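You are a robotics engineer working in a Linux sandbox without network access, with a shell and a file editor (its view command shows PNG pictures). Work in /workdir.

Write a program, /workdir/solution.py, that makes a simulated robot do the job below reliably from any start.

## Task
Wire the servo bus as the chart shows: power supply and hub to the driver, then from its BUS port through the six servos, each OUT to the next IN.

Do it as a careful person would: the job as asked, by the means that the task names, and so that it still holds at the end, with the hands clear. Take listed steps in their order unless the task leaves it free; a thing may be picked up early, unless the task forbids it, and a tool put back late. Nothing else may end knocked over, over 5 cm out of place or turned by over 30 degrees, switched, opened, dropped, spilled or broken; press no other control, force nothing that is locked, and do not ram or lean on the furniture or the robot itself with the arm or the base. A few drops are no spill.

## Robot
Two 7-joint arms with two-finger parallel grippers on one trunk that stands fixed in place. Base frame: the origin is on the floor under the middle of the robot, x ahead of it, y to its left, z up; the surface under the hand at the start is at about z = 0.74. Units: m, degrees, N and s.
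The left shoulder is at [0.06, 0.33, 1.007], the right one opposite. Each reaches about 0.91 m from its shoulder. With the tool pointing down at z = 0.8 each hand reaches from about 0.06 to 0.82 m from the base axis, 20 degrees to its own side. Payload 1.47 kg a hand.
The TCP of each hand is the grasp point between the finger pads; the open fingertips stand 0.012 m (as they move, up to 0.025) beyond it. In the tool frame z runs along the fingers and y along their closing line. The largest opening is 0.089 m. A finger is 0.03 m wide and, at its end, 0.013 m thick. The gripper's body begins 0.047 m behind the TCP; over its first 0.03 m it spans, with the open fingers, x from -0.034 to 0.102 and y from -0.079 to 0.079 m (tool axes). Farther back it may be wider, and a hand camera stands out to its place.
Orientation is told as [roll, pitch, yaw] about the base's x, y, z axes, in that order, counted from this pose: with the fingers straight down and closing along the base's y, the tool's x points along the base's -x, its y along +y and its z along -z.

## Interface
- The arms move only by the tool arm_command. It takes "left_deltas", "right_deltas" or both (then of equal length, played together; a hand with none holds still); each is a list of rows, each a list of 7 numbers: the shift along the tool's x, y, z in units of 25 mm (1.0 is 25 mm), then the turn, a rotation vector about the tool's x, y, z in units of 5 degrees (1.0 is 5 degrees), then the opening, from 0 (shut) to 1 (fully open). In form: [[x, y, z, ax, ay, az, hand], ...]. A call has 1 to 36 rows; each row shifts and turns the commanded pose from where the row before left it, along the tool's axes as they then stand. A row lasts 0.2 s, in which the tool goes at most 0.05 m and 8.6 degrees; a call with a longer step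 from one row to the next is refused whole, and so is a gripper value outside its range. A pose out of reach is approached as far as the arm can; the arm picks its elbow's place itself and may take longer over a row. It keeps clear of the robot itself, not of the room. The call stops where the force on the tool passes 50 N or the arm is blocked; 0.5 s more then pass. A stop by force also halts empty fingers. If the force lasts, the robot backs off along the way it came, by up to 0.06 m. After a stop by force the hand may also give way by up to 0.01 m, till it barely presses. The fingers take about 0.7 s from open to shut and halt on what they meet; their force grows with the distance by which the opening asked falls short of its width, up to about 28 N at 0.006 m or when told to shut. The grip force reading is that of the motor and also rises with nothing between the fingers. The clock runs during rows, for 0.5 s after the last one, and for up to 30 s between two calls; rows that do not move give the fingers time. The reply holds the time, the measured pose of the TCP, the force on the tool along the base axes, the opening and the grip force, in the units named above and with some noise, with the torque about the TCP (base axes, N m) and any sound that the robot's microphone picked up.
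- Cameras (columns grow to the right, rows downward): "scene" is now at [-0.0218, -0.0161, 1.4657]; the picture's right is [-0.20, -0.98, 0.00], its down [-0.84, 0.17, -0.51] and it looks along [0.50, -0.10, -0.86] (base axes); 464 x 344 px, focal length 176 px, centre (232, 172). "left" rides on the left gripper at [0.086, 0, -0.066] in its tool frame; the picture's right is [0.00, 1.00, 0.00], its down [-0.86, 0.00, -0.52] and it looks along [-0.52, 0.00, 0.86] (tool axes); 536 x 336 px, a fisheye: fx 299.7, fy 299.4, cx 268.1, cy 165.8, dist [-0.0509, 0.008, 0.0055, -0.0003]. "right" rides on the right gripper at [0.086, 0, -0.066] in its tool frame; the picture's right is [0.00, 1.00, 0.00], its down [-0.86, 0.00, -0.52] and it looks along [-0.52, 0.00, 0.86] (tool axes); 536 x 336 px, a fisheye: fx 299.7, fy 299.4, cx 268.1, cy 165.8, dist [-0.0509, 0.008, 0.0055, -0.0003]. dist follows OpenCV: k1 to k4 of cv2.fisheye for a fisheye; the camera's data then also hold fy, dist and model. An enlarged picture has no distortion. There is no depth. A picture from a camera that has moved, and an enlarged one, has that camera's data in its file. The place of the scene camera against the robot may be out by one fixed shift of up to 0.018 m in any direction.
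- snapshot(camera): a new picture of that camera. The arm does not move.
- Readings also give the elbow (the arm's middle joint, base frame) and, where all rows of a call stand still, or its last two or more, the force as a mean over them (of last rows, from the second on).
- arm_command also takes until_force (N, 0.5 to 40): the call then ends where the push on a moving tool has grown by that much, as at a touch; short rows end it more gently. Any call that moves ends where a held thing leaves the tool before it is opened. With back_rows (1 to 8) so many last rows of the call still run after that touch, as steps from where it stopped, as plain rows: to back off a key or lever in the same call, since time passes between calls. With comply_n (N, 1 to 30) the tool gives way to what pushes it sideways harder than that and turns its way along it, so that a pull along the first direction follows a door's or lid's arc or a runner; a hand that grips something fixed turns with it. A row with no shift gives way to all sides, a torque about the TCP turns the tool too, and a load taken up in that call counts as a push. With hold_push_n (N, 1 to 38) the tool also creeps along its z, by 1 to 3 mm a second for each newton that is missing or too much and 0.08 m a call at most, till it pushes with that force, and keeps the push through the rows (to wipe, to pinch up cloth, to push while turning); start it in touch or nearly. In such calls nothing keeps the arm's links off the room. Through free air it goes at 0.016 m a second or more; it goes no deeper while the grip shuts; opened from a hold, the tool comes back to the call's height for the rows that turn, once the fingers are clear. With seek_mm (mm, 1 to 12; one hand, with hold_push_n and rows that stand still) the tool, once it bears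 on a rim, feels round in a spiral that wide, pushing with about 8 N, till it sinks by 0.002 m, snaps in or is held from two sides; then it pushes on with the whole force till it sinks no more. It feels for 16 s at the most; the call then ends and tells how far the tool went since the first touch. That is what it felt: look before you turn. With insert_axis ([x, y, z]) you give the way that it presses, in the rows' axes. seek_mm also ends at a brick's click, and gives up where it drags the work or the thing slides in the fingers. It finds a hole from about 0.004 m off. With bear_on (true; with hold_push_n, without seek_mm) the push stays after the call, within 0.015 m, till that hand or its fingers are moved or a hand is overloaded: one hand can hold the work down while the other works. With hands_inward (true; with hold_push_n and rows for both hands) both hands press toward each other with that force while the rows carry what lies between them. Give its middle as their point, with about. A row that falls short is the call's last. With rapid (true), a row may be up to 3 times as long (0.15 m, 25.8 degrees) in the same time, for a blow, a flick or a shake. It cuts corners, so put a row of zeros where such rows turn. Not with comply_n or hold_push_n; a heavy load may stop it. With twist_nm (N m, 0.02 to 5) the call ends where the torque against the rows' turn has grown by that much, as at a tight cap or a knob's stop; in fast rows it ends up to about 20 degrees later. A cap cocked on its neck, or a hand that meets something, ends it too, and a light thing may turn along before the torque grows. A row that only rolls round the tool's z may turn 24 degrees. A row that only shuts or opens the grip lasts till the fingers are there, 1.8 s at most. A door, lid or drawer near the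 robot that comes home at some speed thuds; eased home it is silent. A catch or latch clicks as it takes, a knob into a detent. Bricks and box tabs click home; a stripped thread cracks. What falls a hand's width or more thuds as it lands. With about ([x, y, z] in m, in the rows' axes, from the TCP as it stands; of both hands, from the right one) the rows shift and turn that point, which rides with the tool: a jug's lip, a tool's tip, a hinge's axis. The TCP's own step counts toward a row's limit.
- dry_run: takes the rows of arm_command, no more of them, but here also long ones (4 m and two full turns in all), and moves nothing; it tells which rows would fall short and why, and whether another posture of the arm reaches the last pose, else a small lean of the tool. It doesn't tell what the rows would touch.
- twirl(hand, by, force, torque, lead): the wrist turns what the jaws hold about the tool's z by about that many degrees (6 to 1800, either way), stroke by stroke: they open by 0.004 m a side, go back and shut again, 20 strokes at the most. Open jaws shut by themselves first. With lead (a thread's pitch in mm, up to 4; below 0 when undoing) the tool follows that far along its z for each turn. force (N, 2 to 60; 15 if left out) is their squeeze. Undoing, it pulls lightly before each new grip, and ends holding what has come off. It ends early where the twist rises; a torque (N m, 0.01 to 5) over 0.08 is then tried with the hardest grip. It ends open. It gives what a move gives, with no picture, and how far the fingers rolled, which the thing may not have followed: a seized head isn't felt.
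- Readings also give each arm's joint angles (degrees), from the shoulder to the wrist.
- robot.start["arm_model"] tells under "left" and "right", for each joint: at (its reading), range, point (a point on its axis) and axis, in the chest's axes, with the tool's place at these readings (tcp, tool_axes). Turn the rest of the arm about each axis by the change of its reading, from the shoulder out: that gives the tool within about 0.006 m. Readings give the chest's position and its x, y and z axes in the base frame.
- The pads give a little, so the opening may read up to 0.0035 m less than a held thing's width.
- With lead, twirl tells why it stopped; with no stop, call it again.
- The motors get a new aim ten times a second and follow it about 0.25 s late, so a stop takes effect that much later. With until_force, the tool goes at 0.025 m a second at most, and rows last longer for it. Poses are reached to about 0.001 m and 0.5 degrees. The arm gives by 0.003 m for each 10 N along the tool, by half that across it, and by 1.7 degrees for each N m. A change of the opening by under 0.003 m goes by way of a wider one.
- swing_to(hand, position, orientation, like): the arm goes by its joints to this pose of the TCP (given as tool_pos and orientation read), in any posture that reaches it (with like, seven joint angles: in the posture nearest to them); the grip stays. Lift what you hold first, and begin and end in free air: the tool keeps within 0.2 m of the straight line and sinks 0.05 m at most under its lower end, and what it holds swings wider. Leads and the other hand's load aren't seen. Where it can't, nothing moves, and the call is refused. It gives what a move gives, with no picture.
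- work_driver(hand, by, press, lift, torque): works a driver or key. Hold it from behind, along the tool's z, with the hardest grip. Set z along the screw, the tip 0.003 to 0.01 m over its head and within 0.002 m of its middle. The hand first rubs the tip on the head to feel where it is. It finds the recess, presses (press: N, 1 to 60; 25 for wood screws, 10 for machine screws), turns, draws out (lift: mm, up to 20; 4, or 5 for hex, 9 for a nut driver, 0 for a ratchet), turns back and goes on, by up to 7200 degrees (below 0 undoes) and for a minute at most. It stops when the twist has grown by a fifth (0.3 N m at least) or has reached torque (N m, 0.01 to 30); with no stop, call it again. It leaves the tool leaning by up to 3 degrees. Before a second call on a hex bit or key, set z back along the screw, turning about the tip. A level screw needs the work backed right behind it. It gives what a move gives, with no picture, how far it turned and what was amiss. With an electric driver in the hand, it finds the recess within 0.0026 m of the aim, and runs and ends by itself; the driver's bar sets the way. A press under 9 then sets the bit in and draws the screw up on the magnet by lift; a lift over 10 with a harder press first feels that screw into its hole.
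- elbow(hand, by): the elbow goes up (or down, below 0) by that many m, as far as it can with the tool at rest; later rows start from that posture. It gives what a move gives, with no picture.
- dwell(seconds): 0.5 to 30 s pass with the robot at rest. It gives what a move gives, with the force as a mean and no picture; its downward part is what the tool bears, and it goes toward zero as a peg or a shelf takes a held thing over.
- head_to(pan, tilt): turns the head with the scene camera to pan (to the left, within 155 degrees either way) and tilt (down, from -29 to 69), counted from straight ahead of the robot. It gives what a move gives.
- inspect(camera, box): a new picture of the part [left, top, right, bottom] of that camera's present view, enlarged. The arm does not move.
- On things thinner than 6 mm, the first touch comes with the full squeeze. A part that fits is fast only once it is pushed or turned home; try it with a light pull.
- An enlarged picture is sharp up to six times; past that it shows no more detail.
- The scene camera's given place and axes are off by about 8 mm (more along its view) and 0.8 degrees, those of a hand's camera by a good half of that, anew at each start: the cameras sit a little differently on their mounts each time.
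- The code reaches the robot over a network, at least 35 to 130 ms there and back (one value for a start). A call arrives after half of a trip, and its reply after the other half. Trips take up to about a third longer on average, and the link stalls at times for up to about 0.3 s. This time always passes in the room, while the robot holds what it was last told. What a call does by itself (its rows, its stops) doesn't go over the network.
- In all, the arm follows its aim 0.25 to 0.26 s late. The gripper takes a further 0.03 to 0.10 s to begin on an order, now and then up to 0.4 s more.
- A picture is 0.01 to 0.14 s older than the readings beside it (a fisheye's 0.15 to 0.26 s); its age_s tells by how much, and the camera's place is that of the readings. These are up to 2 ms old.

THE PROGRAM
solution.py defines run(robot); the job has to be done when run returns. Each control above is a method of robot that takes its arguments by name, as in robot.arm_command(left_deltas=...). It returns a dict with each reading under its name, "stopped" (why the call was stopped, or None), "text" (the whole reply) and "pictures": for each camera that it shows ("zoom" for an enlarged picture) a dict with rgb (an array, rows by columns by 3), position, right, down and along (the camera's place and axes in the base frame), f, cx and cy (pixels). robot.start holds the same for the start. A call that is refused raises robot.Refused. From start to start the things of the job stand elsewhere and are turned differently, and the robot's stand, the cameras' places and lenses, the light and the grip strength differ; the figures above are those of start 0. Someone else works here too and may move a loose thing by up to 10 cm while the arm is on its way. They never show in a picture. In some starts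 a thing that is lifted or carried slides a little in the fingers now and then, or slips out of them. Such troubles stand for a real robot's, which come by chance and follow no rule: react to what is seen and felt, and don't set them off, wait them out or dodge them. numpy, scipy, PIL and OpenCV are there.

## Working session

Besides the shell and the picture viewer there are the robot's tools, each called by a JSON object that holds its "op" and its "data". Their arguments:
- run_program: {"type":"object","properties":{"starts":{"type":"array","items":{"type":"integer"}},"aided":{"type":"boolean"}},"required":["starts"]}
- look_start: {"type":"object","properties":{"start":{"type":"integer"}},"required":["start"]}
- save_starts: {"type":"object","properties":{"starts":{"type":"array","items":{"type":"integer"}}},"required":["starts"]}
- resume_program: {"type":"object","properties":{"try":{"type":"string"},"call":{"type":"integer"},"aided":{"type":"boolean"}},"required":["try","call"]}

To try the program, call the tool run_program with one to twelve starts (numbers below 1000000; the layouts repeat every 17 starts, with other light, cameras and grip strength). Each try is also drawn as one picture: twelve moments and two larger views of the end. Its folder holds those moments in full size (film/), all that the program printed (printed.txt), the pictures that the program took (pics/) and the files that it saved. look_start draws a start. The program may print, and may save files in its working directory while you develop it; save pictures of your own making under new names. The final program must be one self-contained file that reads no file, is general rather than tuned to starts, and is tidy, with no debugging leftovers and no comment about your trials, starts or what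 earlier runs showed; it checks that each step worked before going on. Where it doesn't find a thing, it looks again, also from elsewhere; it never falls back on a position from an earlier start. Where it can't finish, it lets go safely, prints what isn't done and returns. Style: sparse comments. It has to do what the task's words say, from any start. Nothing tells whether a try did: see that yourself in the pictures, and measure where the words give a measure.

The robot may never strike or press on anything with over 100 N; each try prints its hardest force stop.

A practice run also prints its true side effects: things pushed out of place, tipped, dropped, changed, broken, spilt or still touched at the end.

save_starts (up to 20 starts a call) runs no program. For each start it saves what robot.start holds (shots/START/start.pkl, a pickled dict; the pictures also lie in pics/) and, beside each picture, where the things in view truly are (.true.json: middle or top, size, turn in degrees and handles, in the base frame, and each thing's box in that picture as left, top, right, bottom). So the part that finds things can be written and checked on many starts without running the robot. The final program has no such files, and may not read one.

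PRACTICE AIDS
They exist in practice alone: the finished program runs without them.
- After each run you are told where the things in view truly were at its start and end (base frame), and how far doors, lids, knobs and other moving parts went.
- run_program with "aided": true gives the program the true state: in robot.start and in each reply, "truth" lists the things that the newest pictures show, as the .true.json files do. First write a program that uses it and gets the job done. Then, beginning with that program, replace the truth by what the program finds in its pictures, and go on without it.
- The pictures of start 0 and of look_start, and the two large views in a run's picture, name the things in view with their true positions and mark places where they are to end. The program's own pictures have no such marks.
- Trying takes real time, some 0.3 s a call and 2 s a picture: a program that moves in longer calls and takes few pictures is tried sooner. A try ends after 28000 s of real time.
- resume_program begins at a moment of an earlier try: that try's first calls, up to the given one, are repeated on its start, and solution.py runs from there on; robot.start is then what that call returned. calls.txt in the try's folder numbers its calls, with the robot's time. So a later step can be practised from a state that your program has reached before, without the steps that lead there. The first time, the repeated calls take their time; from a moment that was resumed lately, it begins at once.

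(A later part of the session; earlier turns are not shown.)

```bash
        picture = rig.zoom(hand, expected.point(0.005), 55)
        plug = refine(picture, expected, [0.001, 0.001, 0.003, 0.5, 7, 0.5], flanks=0.0)
        note("hold", hold.p * 1000, "->", Hold(plug, rig.pose(hand)).p * 1000, "tilt", expected.tilt, plug.tilt, plug.score, "covered", covered(picture, plug))  #dbg
        debug_fit(picture, plug)  #dbg
        good = self.holding(hand, hold.kind) and plug.score > 0.55 and covered(picture, plug) < 0.08
        return Hold(plug, rig.pose(hand)), good, picture

    def push_home(self, hand, hold, port, seek=False):
        """Pushes the plug into the port. It is fast if it snapped, or if it stands a light pull."""
        rig, nose, since = self.rig, NOSES[hold.kind][0], len(self.rig.sounds)

        def depth():
            return (hold.plug(rig.pose(hand)).tip - port)[0]

        rig.shift(hand, (nose - depth() + 0.012) * AHEAD, step=0.002, until_force=15)
        note("pushed", (hold.plug(rig.pose(hand)).tip - port) * 1000, "of", nose * 1000)  #dbg
        if seek and not rig.heard("snap", since) and depth() < nose - 0.001:
            rig.call("arm_command", **{hand + "_deltas": [[0.0] * 7] * 3}, hold_push_n=15, seek_mm=4,
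                     insert_axis=(rig.pose(hand)[1].T @ AHEAD).tolist())
            rig.aim[hand] = rig.pose(hand)
            note("sought", (hold.plug(rig.pose(hand)).tip - port) * 1000, rig.state["stopped"])  #dbg
        if rig.heard("snap", since):
            return True
        if depth() > nose - 0.0015:
            rig.shift(hand, -0.005 * AHEAD, step=0.0005, until_force=3.5)
            note("pulled", depth() * 1000, rig.state["stopped"])  #dbg
            if rig.state["stopped"] and depth() > nose - 0.0015 and not rig.heard("pop", since):
                return True
        rig.shift(hand, -(relu(depth()) + 0.005) * AHEAD, step=0.003, settle=0)
        return False

    def insert(self, hand, hold, name):
        rig, rail = self.rig, self.rail
        for attempt in range(3):
            hold, good, picture = self.check_hold(hand, hold)
            if not good:
                return False
            offset, sure = peak(rim_scores(picture, hold.kind, rail.port(name), 0.0035, 1e-4), 1e-4)
            note("rim", offset * 1000, sure)  #dbg
            port = rail.port(name) + (offset if sure > 0.45 else 0)
            p, R = hold.pose(port - 0.004 * AHEAD)
            rig.move(hand, p + 0.5 * (rig.aim[hand][0] - rig.pose(hand)[0]), R, step=0.004, settle=1)
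            if self.push_home(hand, hold, port, seek=attempt > 0):
                return True
            rig.move(hand, *hold.pose(port - STAND_OFF * AHEAD), step=0.005, settle=3)
        return False

    def let_go(self, hand):
        self.rig.grip(hand, self.rig.opening(hand) + 0.004)

    def set_down(self, hand):
        rig = self.rig
        rig.move(hand, np.r_[rig.aim[hand][0][:2], self.rail.table + FINGER_REACH + 0.003], step=0.005, until_force=4)
        self.let_go(hand)

    def put_down(self, hand, hold, goal, height=HIGH_CARRY):
        rig = self.rig
        if rig.opening(hand) > 0.006 and not self.carry(hand, hold, goal, height) and rig.opening(hand) > 0.006:
            self.ease(hand)
            return self.set_down(hand)
        self.let_go(hand)

    def ease(self, hand):
        """Gives way to a cable that pulls at the hand."""
        rig = self.rig
        for _ in range(3):
            pull = rig.force(hand) * [1, 1, 0]
            p, R = rig.pose(hand)
            p = p + 0.012 * unit(pull)
            if np.linalg.norm(pull) < 1.5 or self.rail.clearance(p, R, rig.opening(hand)) < 0.012:
                break
            note("EASE", pull)  #dbg
            rig.move(hand, p, R, step=0.005, settle=3, until_force=3)

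    def withdraw(self, hand):
        """Straight up, so that no cable stays hooked on a finger."""
        rig, level = self.rig, self.rail.table + HOVER + 0.01
        for _ in range(3):
            p = rig.aim[hand][0]
            if p[2] > level - 0.015 or rig.move(hand, np.r_[p[:2], level], step=0.005, until_force=2.5):
                break
            note("HOOKED")  #dbg
            self.ease(hand)
            rig.grip(hand, 0.008)

    def tow(self, view, plug):
        """Pinches the plug's cable where there is room and draws the plug clear along the table."""
        rig, rail = self.rig, self.rail
        for piece, pull in view.towing_moves(plug)[:8]:
            for rewind, hand, pitch in itertools.product((False, True), self.hands_for(piece.p[1]), (0, -10)):
                p, R = grasp_pose(piece, pitch, rail.table)
                lifted = p + 0.003 * UP
                stops = [(np.r_[p[:2], rail.table + 0.075], R), (p, R), (lifted + np.r_[pull, 0], R)]
                if (max(rig.stretch(hand, *s) for s in stops) > FULL_STRETCH or min(rail.clearance(*s, 0.016) for s in stops) < 0.001
                        or not self.ready(hand, stops, rewind)):
                    continue
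                note("=== tow", plug.p * 1000, plug.yaw, "at", piece.p * 1000, piece.yaw, "by", pull * 1000)  #dbg
                self.bench.tried.append(piece)
                rig.width[hand] = 0.016
                self.go(hand, *stops[0], settle=0)
                rig.move(hand, p - 0.002 * UP, R, step=0.004, until_force=3)
                if rig.pose(hand)[0][2] - p[2] < 0.005:
                    rig.grip(hand, 0.0)
                    if 0.001 < rig.opening(hand) < 0.005 and not rig.follow({hand: [(lifted, R), stops[-1]]}, step=0.005, until_force=3):
                        rig.shift(hand, 0.015 * unit(lifted - rig.aim[hand][0]), step=0.005, until_force=3)
                    rig.grip(hand, 0.014)
                self.withdraw(hand)
                return True
        return False

    def bring(self, view, plug, goal):
        """Takes the plug to a spot or into a port. One that cannot be taken is towed clear instead."""
        bench, tries = self.bench, self.bench.tries(plug)
        note("=== plug", plug.p * 1000, plug.yaw, "->", goal.port or goal.p * 1000, "trapped", view.trapped(plug), "tries", tries)  #dbg
        towing = tries % 3 != 2 if view.trapped(plug) else tries % 2
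        if not (towing and self.tow(view, plug)):
            plan = None if bench.blocked(plug) else self.plan(plug, goal)
            if plan:
                self.pick_and_place(view, plug, goal, *plan)
            elif not towing:
                self.tow(view, plug)
        bench.tried.append(plug)

    def pick_and_place(self, view, plug, goal, hand, pitch):
        hold = self.take(hand, plug, pitch)
        if not hold: note("FAIL take")  #dbg
        if hold and not goal.port:
            way = np.linspace(plug.p, goal.p, 20)
            self.put_down(hand, hold, goal, LOW_CARRY if view.board.read(view.wired, way, 1.0).min() > 0.03 else HIGH_CARRY)
        elif hold and self.carry(hand, hold, goal) and self.insert(hand, hold, goal.port):
            self.bench.seated.add(goal.port)
            self.let_go(hand)
        elif hold:
            note("FAIL insert")  #dbg
            self.put_down(hand, hold, view.free_spot(plug))
        self.withdraw(hand)

    # Checking the plugs in their ports

    def look_at_seats(self, names):
        """For each of one device's ports how far its plug stands out; None where there is no plug."""
        rig, rail = self.rig, self.rail
        middle = np.mean([rail.port(n) for n in names], 0)
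        for hand, pitch in itertools.product(self.hands_for(middle[1]), (0, -10, -20)):
            pose = (np.r_[middle[0] - 0.04, middle[1], rail.table + HOVER + 0.005], tool_axes(0, pitch, 0))
            if rig.stretch(hand, *pose) < FULL_STRETCH and self.ready(hand, [pose], True):
                rig.width[hand] = FULL_OPEN
                self.go(hand, *pose, settle=4)
                picture = rig.zoom(hand, middle - 0.015 * AHEAD, int(45 + 1800 * abs(rail.port(names[0])[1] - middle[1])))
                break
        else:
            return {}
        gaps = {}
        for name in names:
            plug = refine(picture, self.bench.in_port(name), [0.001, 0.0008, 0.002, 3, 5, 6])
            front = picture.at_height(picture.project(plug.point(BODY_LENGTH / 2)), rail.port(name)[2])
            rim = peak(rim_scores(picture, plug.kind, rail.port(name), 0.002, 1e-4), 1e-4)[1]
            gaps[name] = (rail.port(name) - front)[0] if rim < 0.5 or plug.score > 0.7 else None
            note("seat", name, (rail.port(name) - front) * 1000, "yaw", plug.yaw, "tilt", plug.tilt, "score", plug.score, "rim", rim)  #dbg
            debug_fit(picture, plug, name)  #dbg
        return gaps

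    def grip_seated(self, name, gap=0.0):
        plug = self.bench.in_port(name)
        plug.p -= gap * AHEAD
        plan = self.plan(plug, self.before_port(name))
        if not plan:
            return None, None
        hand, pitch = plan
        self.rig.width[hand] = BODIES[plug.kind][0] + 0.005
        p, R = grasp_pose(plug, pitch, plug.p[2] - 0.002)
        self.go(hand, np.r_[p[:2], self.rail.table + HOVER], R)
        hold = self.grip_plug(hand, plug, p, R, 0.003)
        if not hold:
            self.withdraw(hand)
        return hand, hold

    def pull_out(self, hand, hold, name):
        rig, plug = self.rig, self.bench.in_port(name)
        rig.shift(hand, -0.02 * AHEAD, step=0.003, until_force=25)
        self.bench.seated.discard(name)
        side = 1 if any(name == link[0] for link in LINKS) else -1
        spot = Plug(plug.kind, np.r_[plug.p[:2] + [-0.14, 0.02 * min(side, 0)], self.rail.table + 0.006], plug.R)
        self.put_down(hand, hold, spot)
        self.withdraw(hand)

    def check_seats(self):
        """Looks at every plug that was seated; pushes loose ones home, and forgets those that are gone."""
        bench, self.sounds_known = self.bench, len(self.rig.sounds)
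        groups = {tuple(n for n in self.rail.group(name) if n in bench.seated) for name in bench.seated}
        for names in sorted(groups, key=lambda g: -PORTS[g[0]][1]):
            for name, gap in self.look_at_seats(names).items():
                if gap is None:
                    bench.seated.discard(name)
                elif gap > 0.0025:
                    note("=== reseat", name)  #dbg
                    hand, hold = self.grip_seated(name, gap)
                    if hold and self.push_home(hand, hold, self.rail.port(name)):
                        self.let_go(hand)
                        self.withdraw(hand)
                    elif hold:
                        self.pull_out(hand, hold, name)

    # Wiring

    def confirm(self, link):
        """Follows the cable from one of the link's ports to the other. A plug of the wrong lead is pulled out again."""
        bench, against = self.bench, 0
        after = LINKS[min(LINKS.index(link) + 1, len(LINKS) - 1)]
        for y, back in (((bench.middle(link) + 2 * bench.middle(after)) / 3, 0), (bench.middle(link) + 0.06, 0.02), (bench.middle(link) - 0.06, -0.03)):
            self.view = self.survey(link, y, back)
            if self.view.joined(link):
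                return True
            against += any(p.mate and p.doubt < 0.3 for p in map(self.view.fixed.get, link))
        note("=== unconfirmed", link, against)  #dbg
        return against < 2

    def step(self, link, shuffling):
        """One move toward wiring this link."""
        bench = self.bench
        view, self.view = self.view or self.survey(link), None
        lead = view.lead_for(link)
        inside = [p for p in view.intruders(link, lead or ()) if bench.tries(p) < 3 and (lead or p.kind != kind_of(link))] if shuffling else []
        if inside:
            _, plug, spot = min((view.clearing_move(p, link, inside) for p in inside), key=lambda move: move[0])
            return self.bring(view, plug, spot)
        for aside, back in ((0.06, 0.04), (-0.12, 0.04), (0.25, 0.02), (-0.35, 0.02), (0.5, 0.02)):
            if lead:
                break
            y = np.clip(bench.middle(link) + aside, bench.middle(LINKS[-1]), bench.middle(LINKS[0]) + 0.15)
            view = self.survey(link, y, back)
            lead = view.lead_for(link)
        if not lead:
            return self.check_seats()
        if len(lead) == 1:
            return self.bring(view, lead[0], self.before_port(next(n for n in link if n not in bench.seated)))
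        stuck = [p for p in lead if view.trapped(p)]
        if stuck and shuffling:
            return self.bring(view, stuck[0], view.free_spot(stuck[0]))
        first = view.first_plug(lead, link)
        if not first and shuffling:
            return self.bring(view, lead[1], view.staging_spot(lead[1], link))
        plug, name = first or (lead[0], link[0])
        self.bring(view, plug, self.before_port(name))

    def wire(self, link):
        bench = self.bench
        for move in range(24):
            missing = [n for n in link if n not in bench.seated]
            self.step(link, shuffling=move < 12)
            if self.rig.heard("pop", self.sounds_known):
                self.check_seats()
            if link in bench.wired():
                if self.confirm(link):
                    return
                self.view = None
                hand, hold = self.grip_seated(missing[0])
                if hold:
                    self.pull_out(hand, hold, missing[0])
        raise Trouble(f"{link[0]} to {link[1]} could not be plugged in")

    def wire_all(self):
        for _ in range(len(LINKS) + 6):
            todo = [link for link in LINKS if link not in self.bench.wired()]
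            if not todo:
                self.check_seats()
                if len(self.bench.wired()) == len(LINKS):
                    return
            else:
                if LINKS[LINKS.index(todo[0]):] != todo:
                    self.view = None
                self.wire(todo[0])


def run(robot):
    job = Job(robot)
    try:
        job.find_rail()
        job.wire_all()
    except Trouble as trouble:
        print(f"Stopped: {trouble}.")
    for hand in HANDS:
        job.park(hand)
    for link in LINKS:
        if not job.bench or link not in job.bench.wired():
            print(f"Not wired: {link[0]} to {link[1]}.")
'''
head=head.replace("CARRY_RISE = 0.02\n","LOW_CARRY = 0.024\nHIGH_CARRY = PORT_HEIGHT + 0.02\n")
open('src/e_job.py','w').write(head+tail)

s=open('src/dev.py').read()
s=s.replace('''def debug_board(board, plugs): _save("board", draw_board(board, plugs))
def debug_fit(picture, plug): _save("fit", draw_fit(picture, plug)[::-1, ::-1])''','''def debug_board(view):
    im = draw_board(view.board, list(view.fixed.values()) + view.loose)
    im[(abs(view.wired - 0.008) < 0.0005)[::-1, ::-1]] = (0, 200, 255)
    _save("board", im)
def debug_fit(picture, plug, name=""): _save(name.replace(" ", "") + ("seat" if name else "fit"), draw_fit(picture, plug)[::-1, ::-1])''')
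s=s.replace("cv2.polylines(im,[P(p.path)],False,(255,255,0),1,cv2.LINE_AA,4)","[cv2.circle(im,tuple(int(c) for c in q),10,(255,255,0),-1,cv2.LINE_AA,4) for q in P(p.path)[::2]]").replace("if p.path is not None:","if p.path is not None and (p.side>0 or not p.mate):")
open('src/dev.py','w').write(s)
open('mk.sh','w').write("./build.sh src/a_base.py src/b_rail.py src/c_vision.py src/d_layout.py src/e_job.py\n")
EOF
./mk.sh && cat > off.py <<'EOF'
"""offline: rebuild rail + boards of a run with the run's own code, for use with the present sources"""
import sys,pickle,os
from rp import *
def boards(run):
    f=f"/workdir/tmp/boards_{run}.pkl"
    if os.path.exists(f): return pickle.load(open(f,"rb"))
    g={"__name__":"sol"}
    src=open(f"/workdir/runs/{run}/solution.py").read()
    exec(compile(src[:src.index("import pickle as _pickle")],"sol","exec"),g)
    log=load(run); R=Replay(log); out=[]
    g["note"]=g["debug_fit"]=g["debug_board"]=g["print"]=lambda *a,**k:None
    job=g["Job"](R); job.find_rail(); rail=job.rail
    info=dict(origin=rail.origin,yaw=rail.yaw,slack=rail.slack,felt=rail.felt,mount=job.rig.mount,start=R.start)
    k=0; seated=[]; last=None
    lines=open(f"/workdir/runs/{run}/printed.txt").read().split("\n"); snaps={}
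    for l in lines:
        if "=== plug" in l: last=l.split("-> ")[1].split(" upon")[0].split(" trapped")[0]
        if "heard: snap" in l: snaps[int(l[1:].split("/")[0])]=last
    for n,kw,r in log[1:]:
        if "refused" in r: continue
        k+=1
        if k in snaps: seated.append(snaps[k])
        if "left_tool_pos" in r: st=r
        if n=="snapshot" and kw["camera"]!="scene": out.append((k,kw["camera"],r["pictures"][kw["camera"]],{a:b for a,b in st.items() if a!="pictures"},list(seated)))
    pickle.dump((info,out),open(f,"wb")); return info,out
def survey(S,info,item,link=None,earlier=()):
    class Rob: start=info["start"]
    rig=S.Rig(Rob); rig.mount=info["mount"]; k,hand,data,st,seated=item; rig.state=st
    rail=S.Rail(rig,info["origin"]); rail.yaw,rail.slack,rail.felt=info["yaw"],info["slack"],info["felt"]
    bench=S.Bench(rail); bench.seated=set(n for n in seated if n in S.PORTS)
    link=link or next((l for l in S.LINKS if l not in bench.wired()),S.LINKS[-1]); i=S.LINKS.index(link)
    pic=rig.picture(data,hand); y=pic.position[1]; face=rail.origin[0]
    B=S.Board(pic,rail,[face-0.36,y-0.27],[face+0.03,y+0.27],0.001,rig.fingers(hand))
    return S.Survey(bench,B,S.LINKS[max(i-1,0):i+2],earlier),link
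def current(quiet=True):
    S=source("a_base","b_rail","c_vision","d_layout","e_job","dev",quiet=quiet); S.debug_board=S.debug_fit=lambda *a:None
    return S
EOF
cat > t12.py <<'EOF'
from off import *
from mont import mont
import time
S=current(); ims=[]
for run,ks in (("011_start0",(49,127,159,293)),("011_start1",(49,118,334)),("011_start2",(49,94,173)),("011_start4",(51,100,165,182,218,249))):
    info,items=boards(run)
    for it in items:
        if it[0] not in ks: continue
        t=time.time(); V,link=survey(S,info,it); t=time.time()-t
        im=S.draw_board(V.board,list(V.fixed.values())+V.loose); im[(abs(V.wired-0.008)<0.0005)[::-1,::-1]]=(0,200,255)
        P=lambda p:tuple(int(c) for c in np.array(im.shape[1::-1])-V.board.cells(p)[::-1])
        job=S.Job.__new__(S.Job); job.bench,job.rail,job.view=V.bench,V.bench.rail,V
        def bring(view,plug,goal):
            cv2.arrowedLine(im,P(plug.p),P(goal.p),(0,0,0),2)
            if view.trapped(plug):
                piece,pull=view.towing_moves(plug)[0]; cv2.arrowedLine(im,P(piece.p),P(piece.p[:2]+pull),(255,0,255),2)
        job.bring=bring; job.survey=lambda *a:V; job.check_seats=lambda:None
        t1=time.time(); job.step(link,True); print(run,it[0],round(t,1),round(time.time()-t1,1))
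        im=im[:340,70:470].copy(); cv2.putText(im,f"{run[-1]}:{it[0]}",(4,330),0,0.6,(0,255,255),2); ims.append(im)
mont(ims,"tmp/m.jpg",4)
EOF
python3 t12.py
```

```text
011_start0 49 4.0 0.2
011_start0 127 5.0 0.1
011_start0 159 5.2 0.2
011_start0 293 3.2 0.1
011_start1 49 4.7 0.2
011_start1 118 5.4 0.1
011_start1 334 4.3 0.1
011_start2 49 3.5 0.2
011_start2 94 3.8 0.2
011_start2 173 4.1 0.1
011_start4 51 3.3 0.3
011_start4 100 3.7 0.1
011_start4 165 3.6 0.1
011_start4 182 3.4 0.1
011_start4 218 4.0 0.1
011_start4 249 4.0 0.1
```

```bash
cd /workdir && ls && wc -l src/*.py solution.py && cat mk.sh ev.sh lg.sh
```

```text
bm.py
build.sh
col.py
ev.sh
geo1.py
geo2.py
geo3.py
geo4.py
geo5.py
geo6.py
kin0.py
lg.sh
lib0.py
mk.sh
mont.py
off.py
ortho0.py
pics
rp.py
runs
shots
showlog.py
solution.py
src
start0
t1.py
t10.py
t11.py
t12.py
t2.py
t3.py
t4.py
t5.py
t6.py
t7.py
t8.py
t9.py
tmp
viz.py
   264 src/a_base.py
   129 src/b_rail.py
   304 src/c_vision.py
   214 src/d_layout.py
    65 src/dev.py
   560 src/e_job.py
     9 src/z_dry.py
    36 src/z_geo.py
    33 src/z_survey.py
  1536 solution.py
  3150 total
./build.sh src/a_base.py src/b_rail.py src/c_vision.py src/d_layout.py src/e_job.py
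#!/bin/bash
# ev.sh run : event summary
grep -E "===|FAIL|heard|Stopped|Not wired|CRASH|Error|REFUSED|rewound|sought|Trace|File" runs/$1/printed.txt | sed -E 's/\/p[0-9]+ [0-9]+s//; s/([0-9]{2,})\.[0-9]+/\1/g; s/ 74[0-9]\]/]/g; s/([0-9]\.[0-9])[0-9]+/\1/g; s/ failures 0//' | cut -c1-${2:-130}
#!/bin/bash
# lg.sh run from to : compact log
sed -E 's/\/p[0-9]+ [0-9]+s//; s/ open 0\.0*/ o/; s/ +$//' runs/$1/printed.txt | awk -v a=${2:-0} -v b=${3:-99999} '{n=substr($1,2)+0; if ($1 !~ /^#/ || (n>=a && n<=b)) print}' | cut -c1-${4:-170}
```

View /workdir/tmp/m.jpg

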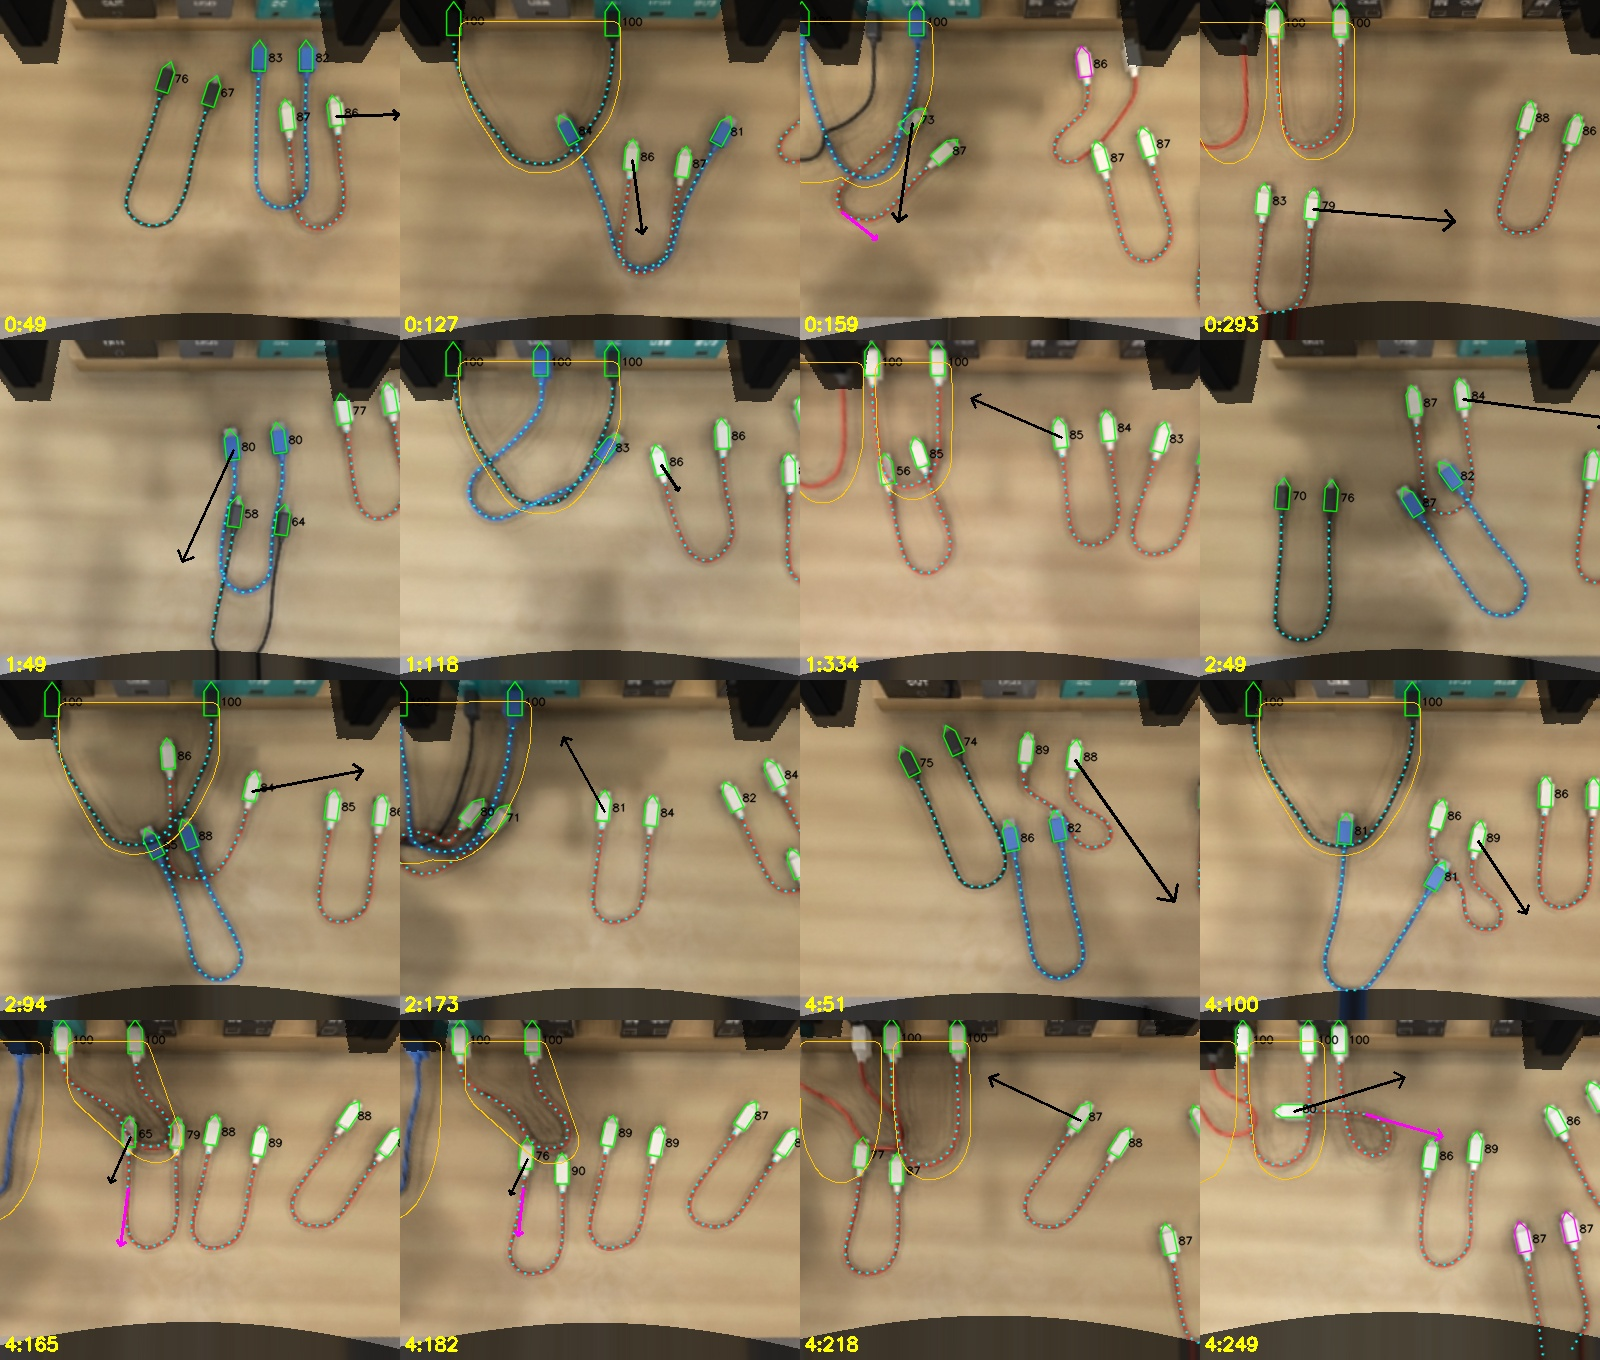

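```bash
cd /workdir && cat src/a_base.py src/b_rail.py
```

```text
"""Wires the servo bus: finds the rail, calibrates both hand cameras on its ports, then plugs the leads in one by one."""
import functools
import itertools

import cv2
import numpy as np
from scipy.ndimage import map_coordinates
from scipy.optimize import least_squares
from scipy.spatial.transform import Rotation

HANDS = ("left", "right")
SIDE = {"left": 1.0, "right": -1.0}
DOWN = np.diag([-1.0, 1.0, -1.0])
UP = np.array([0.0, 0.0, 1.0])
AHEAD = np.array([1.0, 0.0, 0.0])
FULL_OPEN = 0.089
FINGER_REACH = 0.025
TABLE_GUESS = 0.74
PORT_HEIGHT = 0.0342
FULL_STRETCH = 0.628
# Two postures with the last joint wound either way: for turning the hand outward, and inward.
POSTURES = {1: [30, 0, -15, 115, 0, 70, -150], -1: [-70, -50, 60, 120, 45, 80, 140]}

# Name, kind and offset along the rail from the driver's USB port.
PORTS = {"supply OUT": ("power", 0.185), "hub USB": ("usb", 0.105), "driver DC": ("power", 0.040),
         "driver USB": ("usb", 0.0), "driver BUS": ("servo", -0.040)}
for _k in range(6):
    PORTS[f"servo {_k + 1} IN"] = ("servo", -0.106 - 0.088 * _k)
    PORTS[f"servo {_k + 1} OUT"] = ("servo", -0.134 - 0.088 * _k)
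LINKS = [("supply OUT", "driver DC"), ("hub USB", "driver USB"), ("driver BUS", "servo 1 IN")]
LINKS += [(f"servo {k} OUT", f"servo {k + 1} IN") for k in range(1, 6)]
RIMS = {"power": (0.0072, 0.0072), "usb": (0.0140, 0.0063), "servo": (0.0115, 0.0062)}
# Front (from the devices' faces) and height of the devices, their name plates and the chart.
RAIL_PROFILE = [(0.0, 0.061), (0.025, 0.101), (0.075, 0.27)]

# Plug bodies: width, height, edge radius. Noses: length, width, height, edge radius.
BODIES = {"power": (0.013, 0.013, 0.002), "usb": (0.016, 0.012, 0.001), "servo": (0.013, 0.012, 0.001)}
NOSES = {"power": (0.010, 0.0055, 0.0055, 0.00275), "usb": (0.009, 0.012, 0.0045, 0.0003), "servo": (0.007, 0.0098, 0.0042, 0.0003)}
BODY_LENGTH = 0.022
TAIL = 0.019
CABLES = {"power": 0.280, "usb": 0.286, "servo": 0.212}


class Trouble(Exception):
    pass


def turn(rotvec):
    return Rotation.from_rotvec(rotvec).as_matrix()


def euler(roll, pitch, yaw):
    return Rotation.from_euler("xyz", [roll, pitch, yaw], degrees=True).as_matrix()


def tool_axes(roll=0.0, pitch=0.0, yaw=0.0):
    return euler(roll, pitch, yaw) @ DOWN


def rotvec_of(R):
    return Rotation.from_matrix(R).as_rotvec()


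def angle_of(R):
    return float(np.degrees(np.linalg.norm(rotvec_of(R))))


def unit(v):
    return v / (np.linalg.norm(v, axis=-1, keepdims=True) + 1e-12)


def wrap(deg):
    return (deg + 180.0) % 360.0 - 180.0


class Picture:
    """A picture with its camera; `mount` corrects the camera's seat in the tool frame."""

    def __init__(self, data, tool=None, mount=None):
        self.data, self.tool, self.rgb = data, tool, data.get("rgb")
        self.f = data["f"]
        self.position = np.array(data["position"], float)
        self.axes = np.array([data["right"], data["down"], data["along"]], float).T
        if mount is not None:
            self.position = self.position + tool @ mount[:3]
            self.axes = turn(tool @ mount[3:]) @ self.axes

    def remounted(self, mount):
        return Picture(self.data, self.tool, mount)

    def project(self, points):
        d = self.data
        x, y, z = np.moveaxis((np.asarray(points) - self.position) @ self.axes, -1, 0)
        if d.get("model") != "fisheye":
            z = np.maximum(z, 1e-4)
            return np.stack([d["cx"] + self.f * x / z, d["cy"] + self.f * y / z], -1)
        r = np.hypot(x, y) + 1e-12
        t = np.arctan2(r, z)
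        t = t * np.polyval([*d["dist"][::-1], 1.0], np.minimum(t, 1.3) ** 2) / r
        return np.stack([d["cx"] + self.f * t * x, d["cy"] + d["fy"] * t * y], -1)

    def rays(self, pixels):
        d, pixels = self.data, np.asarray(pixels, float)
        x, y = (pixels[..., 0] - d["cx"]) / self.f, (pixels[..., 1] - d["cy"]) / d.get("fy", self.f)
        if d.get("model") == "fisheye":
            t = r = np.hypot(x, y) + 1e-12
            for _ in range(5):
                t = r / np.polyval([*d["dist"][::-1], 1.0], t ** 2)
            x, y = x * np.tan(t) / r, y * np.tan(t) / r
        return unit(np.stack([x, y, np.ones_like(x)], -1) @ self.axes.T)

    def at_height(self, pixels, z):
        rays = self.rays(pixels)
        return self.position + rays * ((z - self.position[2]) / np.minimum(rays[..., 2:], -1e-3))

    def inside(self, pixels, margin=0):
        rows, cols = self.rgb.shape[:2]
        u, v = pixels[..., 0], pixels[..., 1]
        return (u >= margin) & (u <= cols - 1 - margin) & (v >= margin) & (v <= rows - 1 - margin)

    def sample(self, points, image=None):
        uv = self.project(points).astype(np.float32)
        image = self.rgb if image is None else image
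        return cv2.remap(image, uv[..., 0], uv[..., 1], cv2.INTER_LINEAR, borderMode=cv2.BORDER_REPLICATE), self.inside(uv)


class Rig:
    """The arms and cameras; keeps track of the commanded poses and of what was heard."""

    def __init__(self, robot):
        self.robot, self.state, self.sounds = robot, robot.start, []
        self.aim = {h: self.pose(h) for h in HANDS}
        self.width = {h: min(self.state[h + "_opening"], FULL_OPEN) for h in HANDS}
        self.mount = {h: np.zeros(6) for h in HANDS}
        self.lens, self.shoulder = {}, {}
        for h in HANDS:
            data = {k: v for k, v in robot.start["pictures"][h].items() if k != "rgb"}
            view, (p, R) = Picture(data), self.pose(h)
            self.lens[h] = (data, R.T @ (view.position - p), R.T @ view.axes)
            self.shoulder[h] = np.add(robot.start["chest position"], robot.start["arm_model"][h]["point"][0])

    def pose(self, hand):
        return np.array(self.state[hand + "_tool_pos"]), tool_axes(*self.state[hand + "_orientation"])

    def force(self, hand):
        return np.array(self.state.get(hand + "_mean force", self.state[hand + "_ft_force"]))

    def opening(self, hand):
        return self.state[hand + "_opening"]

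    def call(self, name, **arguments):
        reply = getattr(self.robot, name)(**arguments)
        self.sounds += [line for line in reply["text"].split("\n") if line.startswith("heard")]
        for line in reply["text"].split("\n"):  #dbg
            if line.startswith("heard"): note(line)  #dbg
        if "left_tool_pos" in reply:
            self.state = reply
        return reply

    def heard(self, sound, since=0):
        return any(sound in line for line in self.sounds[since:])

    def stretch(self, hand, p, R):
        """How far the wrist would be from the shoulder."""
        x, y, z = (p - 0.247 * R[:, 2] - self.shoulder[hand]) @ R
        return float(np.hypot(np.hypot(x, y) - 0.076, z))

    def rows(self, hand, stops, step, spin_step=8.0):
        rows, (p, R) = [], self.aim[hand]
        grip = float(np.clip(self.width[hand] / FULL_OPEN, 0, 1))
        for goal, axes in stops:
            spin = rotvec_of(R.T @ axes)
            n = int(max(1, np.ceil(np.linalg.norm(goal - p) / step - 1e-6), np.ceil(np.degrees(np.linalg.norm(spin)) / spin_step)))
            for _ in range(n):
                rows.append([float(x) for x in (*(R.T @ (goal - p) / n / 0.025), *(np.degrees(spin) / n / 5), grip)])
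                R = R @ turn(spin / n)
            p, R = goal, axes
        return rows

    def reaches(self, hand, stops):
        plans = (self.rows(hand, stops, step, 200 * step) for step in (0.05, 0.1, 0.2, 2.0))
        try:
            reply = self.call("dry_run", **{hand + "_deltas": next(rows for rows in plans if len(rows) <= 36)})
        except self.robot.Refused:
            return False
        if "fall short" in reply["text"]: note("dry", reply["text"][:150])  #dbg
        return "fall short" not in reply["text"]

    def follow(self, paths, step=0.04, settle=2, **options):
        """Moves hands through lists of poses. Returns whether they got there."""
        paths = {h: [(np.array(p, float), R) for p, R in stops] for h, stops in paths.items()}
        plans = {h: self.rows(h, stops, step) for h, stops in paths.items()}
        count = max(map(len, plans.values())) + settle
        for rows in plans.values():
            rows += [[0.0] * 6 + [rows[-1][6]]] * (count - len(rows))
        for k in range(0, count, 36):
            if self.call("arm_command", **{h + "_deltas": r[k:k + 36] for h, r in plans.items()}, **options)["stopped"]:
                break
        arrived = not self.state["stopped"]
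        for h, stops in paths.items():
            (p, R), (goal, axes) = self.pose(h), stops[-1]
            note(h, "at", p, self.state[h + "_orientation"], "off", np.round((p - goal) * 1000, 1), "F", self.force(h), "open", self.opening(h), self.state["stopped"] or "")  #dbg
            if self.state["stopped"] or np.linalg.norm(p - goal) > 0.008 or angle_of(R.T @ axes) > 3:
                self.aim[h], arrived = (p, R), False
            elif np.linalg.norm(self.force(h)) > 2.5:
                self.aim[h] = (goal, axes)
            else:
                self.aim[h] = (goal + 0.3 * (p - goal), axes @ turn(0.3 * rotvec_of(axes.T @ R)))
        return arrived

    def move(self, hand, p, R=None, **options):
        return self.follow({hand: [(p, self.aim[hand][1] if R is None else R)]}, **options)

    def shift(self, hand, by, **options):
        return self.move(hand, self.aim[hand][0] + by, **options)

    def grip(self, hand, width):
        self.width[hand] = width
        self.call("arm_command", **{hand + "_deltas": [[0.0] * 6 + [float(width / FULL_OPEN)]] * 2})
        note(hand, "grip", width * 1000, "->", self.opening(hand) * 1000, self.state[hand + "_grasp_force"], "F", self.force(hand))  #dbg

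    def camera(self, hand, pose=None):
        p, R = pose or self.pose(hand)
        data, seat, axes = self.lens[hand]
        right, down, along = (R @ axes).T
        return Picture(dict(data, position=p + R @ seat, right=right, down=down, along=along), R, self.mount[hand])

    def picture(self, data, camera):
        return Picture(data, self.pose(camera)[1], self.mount[camera]) if camera in HANDS else Picture(data)

    def snapshot(self, camera):
        return self.picture(self.call("snapshot", camera=camera)["pictures"][camera], camera)

    def zoom(self, hand, point, half):
        """An enlarged picture of `half` pixels round a point."""
        rows, cols = self.robot.start["pictures"][hand]["rgb"].shape[:2]
        u, v = self.camera(hand).project(point)
        u, v = int(np.clip(u, half, cols - half)), int(np.clip(v, half, rows - half))
        reply = self.call("inspect", camera=hand, box=[u - half, v - half, u + half, v + half])
        return self.picture(reply["pictures"]["zoom"], hand)

    def fingers(self, hand):
        """Corners of the boxes that the fingers fill now."""
        p, R = self.pose(hand)
        return [p + np.array(list(itertools.product(*box))) @ R.T for box in finger_boxes(self.opening(hand), 0.0015)]


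def finger_boxes(width, margin=0.0):
    h, tip = width / 2, FINGER_REACH - 0.013 * (width / FULL_OPEN) ** 3
    right = [((-0.015, 0.015), (h, h + 0.007), (tip - 0.04, tip)),
             ((-0.010, 0.010), (h, h + 0.014), (tip - 0.045, tip - 0.007)),
             ((-0.014, 0.014), (h, h + 0.022), (tip - 0.072, tip - 0.038)),
             ((-0.010, 0.010), (h, h + 0.033), (tip - 0.068, tip - 0.052))]
    boxes = np.array(right + [(x, (-y[1], -y[0]), z) for x, y, z in right])
    return boxes + [-margin, margin]


@functools.lru_cache(None)
def hand_points(width):
    """Points all over the gripper, in the tool frame."""
    body = [((-0.008, 0.008), (-0.085, 0.085), (-0.085, -0.043)), ((-0.028, 0.028), (-0.053, 0.053), (-0.16, -0.047)),
            ((-0.058, -0.02), (-0.02, 0.02), (-0.12, -0.08)), ((0.03, 0.11), (-0.016, 0.016), (-0.12, -0.062))]
    return np.vstack([list(itertools.product(*(np.linspace(a, b, 2 + int((b - a) / 0.01)) for a, b in box)))
                      for box in [*finger_boxes(width), *body]])


def log_colours(rgb):
    return np.log(rgb.astype(np.float32) + 3.0)


def find_driver(picture):
    """The rough place of the driver's USB port, from the driver's teal case."""
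    r, g, b = np.moveaxis(log_colours(cv2.GaussianBlur(picture.rgb, (0, 0), 0.6)), -1, 0)
    teal = (g - r > 0.25) & (b - g < 0.25) & (b - g > -0.3) & (g > 3.8)
    teal = cv2.morphologyEx(teal.astype(np.uint8), cv2.MORPH_CLOSE, np.ones((3, 3), np.uint8))
    count, labels, stats, _ = cv2.connectedComponentsWithStats(teal)
    for k in 1 + np.argsort(-stats[1:, cv2.CC_STAT_AREA])[:3]:
        points = picture.at_height(np.argwhere(labels == k)[:, ::-1], TABLE_GUESS + 0.055)
        low, high = np.percentile(points, [2, 98], axis=0)
        middle = (low + high) / 2
        if 0.09 < high[1] - low[1] < 0.17 and 0.03 < high[0] - low[0] < 0.13 and 0.2 < middle[0] < 1.0:
            return np.array([middle[0] - 0.024, middle[1], TABLE_GUESS + PORT_HEIGHT])
    return None


def rim_template(kind, res):
    w, h = RIMS[kind]
    nz, ny = int((h / 2 + 0.0012) / res), int((w / 2 + 0.0012) / res)
    z, y = np.mgrid[-nz:nz + 1, -ny:ny + 1] * res
    d = np.hypot(y, z) - w / 2 if kind == "power" else np.maximum(abs(y) - w / 2, abs(z) - h / 2)
    d = d / max(0.00036, 1.5 * res)
    return ((1 - d ** 2) * np.exp(-d ** 2 / 2)).astype(np.float32)


def rim_scores(picture, kind, middle, span, res):
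    """How well a port's light rim fits round `middle`, in the plane of the devices' faces."""
    template = rim_template(kind, res)
    nz, ny = (int(span / res) + s // 2 for s in template.shape)
    z, y = np.mgrid[-nz:nz + 1, -ny:ny + 1] * res
    patch, seen = picture.sample(middle - np.stack([0 * y, y, z], -1))
    scores = cv2.matchTemplate(patch.min(2).astype(np.float32), template, cv2.TM_CCOEFF_NORMED)
    unseen = cv2.matchTemplate((~seen).astype(np.float32), np.ones_like(template), cv2.TM_CCORR) > 0.5
    scores[unseen] = 0
    return scores


def peak(scores, res):
    i, j = np.unravel_index(scores[1:-1, 1:-1].argmax(), (scores.shape[0] - 2, scores.shape[1] - 2))
    s = scores[i:i + 3, j:j + 3]
    di, dj = (np.clip((a - c) / min(2 * (a - 2 * b + c), -1e-9), -1, 1) for a, b, c in (s[:, 1], s[1]))
    return -res * np.array([0, j + 1 + dj - scores.shape[1] // 2, i + 1 + di - scores.shape[0] // 2]), float(s[1, 1])


def find_rims(picture, places, span):
    """Pixels of the rims of a group of ports, sought within `span` of their expected places."""
    shift = np.zeros(3)
    if span > 0.004:
        view = unit(np.mean(list(places.values()), 0) - picture.position)
        tries = []
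        for depth in np.arange(-span, span + 1e-6, span / 6):
            total = sum(rim_scores(picture, PORTS[n][0], p + depth * view, span, 3e-4) for n, p in places.items())
            offset, score = peak(total, 3e-4)
            tries.append((score, tuple(offset + depth * view)))
        shift, span = np.array(max(tries)[1]), 0.0015
    found = {}
    for name, place in places.items():
        offset, score = peak(rim_scores(picture, PORTS[name][0], place + shift, span, 1e-4), 1e-4)
        note("rim", name, (shift + offset) * 1000, score)  #dbg
        if score > 0.45:
            found[name] = picture.project(place + shift + offset)
    return found


class Rail:
    """The row of ports, fitted together with the seats of both hand cameras."""

    def __init__(self, rig, guess):
        self.rig, self.guess, self.origin, self.yaw = rig, guess, guess.copy(), 0.0
        self.slack = dict.fromkeys(PORTS, 0.0)
        self.sightings, self.felt = [], None

    @property
    def table(self):
        return self.origin[2] - PORT_HEIGHT if self.felt is None else self.felt

    def clearance(self, p, R, width):
        """The gripper's distance from the devices, their name plates and the chart."""
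        x, _, z = (p + hand_points(width) @ R.T - self.port_at(p[1])).T
        return float(min(np.maximum(front - x, z + PORT_HEIGHT - top).min() for front, top in RAIL_PROFILE))

    def port_at(self, y):
        return self.origin + (y - self.origin[1]) * np.array([-np.tan(self.yaw), 1, 0])

    def port(self, name):
        return self.origin + (PORTS[name][1] + self.slack[name]) * np.array([-np.sin(self.yaw), np.cos(self.yaw), 0])

    def group(self, name):
        device = name.rsplit(" ", 1)[0]
        return [n for n in PORTS if n.rsplit(" ", 1)[0] == device]

    def observe(self, hand, picture, names, span):
        found = find_rims(picture, {n: self.port(n) for n in names}, span)
        if len(found) < min(2, len(names)):
            return False
        self.sightings += [(hand, picture, n, pixel) for n, pixel in found.items()]
        self.fit()
        return True

    def fit(self):
        names = sorted({s[2] for s in self.sightings})
        devices = sorted({n.rsplit(" ", 1)[0] for n in names} - {"driver"})

        def adopt(v):
            self.rig.mount = {"left": v[0:6] * 1e-3, "right": v[6:12] * 1e-3}
            self.origin, self.yaw = self.guess + v[12:15] * 1e-3, v[15] * 1e-3
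            for device, slack in zip(devices, v[16:]):
                self.slack.update(dict.fromkeys([n for n in PORTS if n.startswith(device)], slack * 1e-3))

        def misses(v):
            adopt(v)
            out = [v / np.array([8, 5, 8, 8, 8, 8] * 2 + [20, 20, 5, 2] + [0.4] * len(devices))]
            if self.felt is not None:
                out[0] = np.r_[out[0], (self.origin[2] - PORT_HEIGHT - self.felt) / 0.0003]
            for hand, picture, name, pixel in self.sightings:
                out.append((picture.remounted(self.rig.mount[hand]).project(self.port(name)) - pixel) / picture.f * 2000)
            return np.concatenate(out)

        start = np.r_[self.rig.mount["left"], self.rig.mount["right"], self.origin - self.guess, self.yaw,
                      [self.slack[self.group(d + " ")[0]] for d in devices]] * 1e3
        result = least_squares(misses, start, loss="soft_l1", f_scale=3.0, max_nfev=40)
        adopt(result.x)
        self.misfit = float(np.sqrt(np.mean(result.fun[len(start) + 1:] ** 2)))
        note("rail", self.origin * 1000, "yaw", np.degrees(self.yaw), "mounts", result.x[:12], "slack", result.x[16:], "misfit", self.misfit)  #dbg
```

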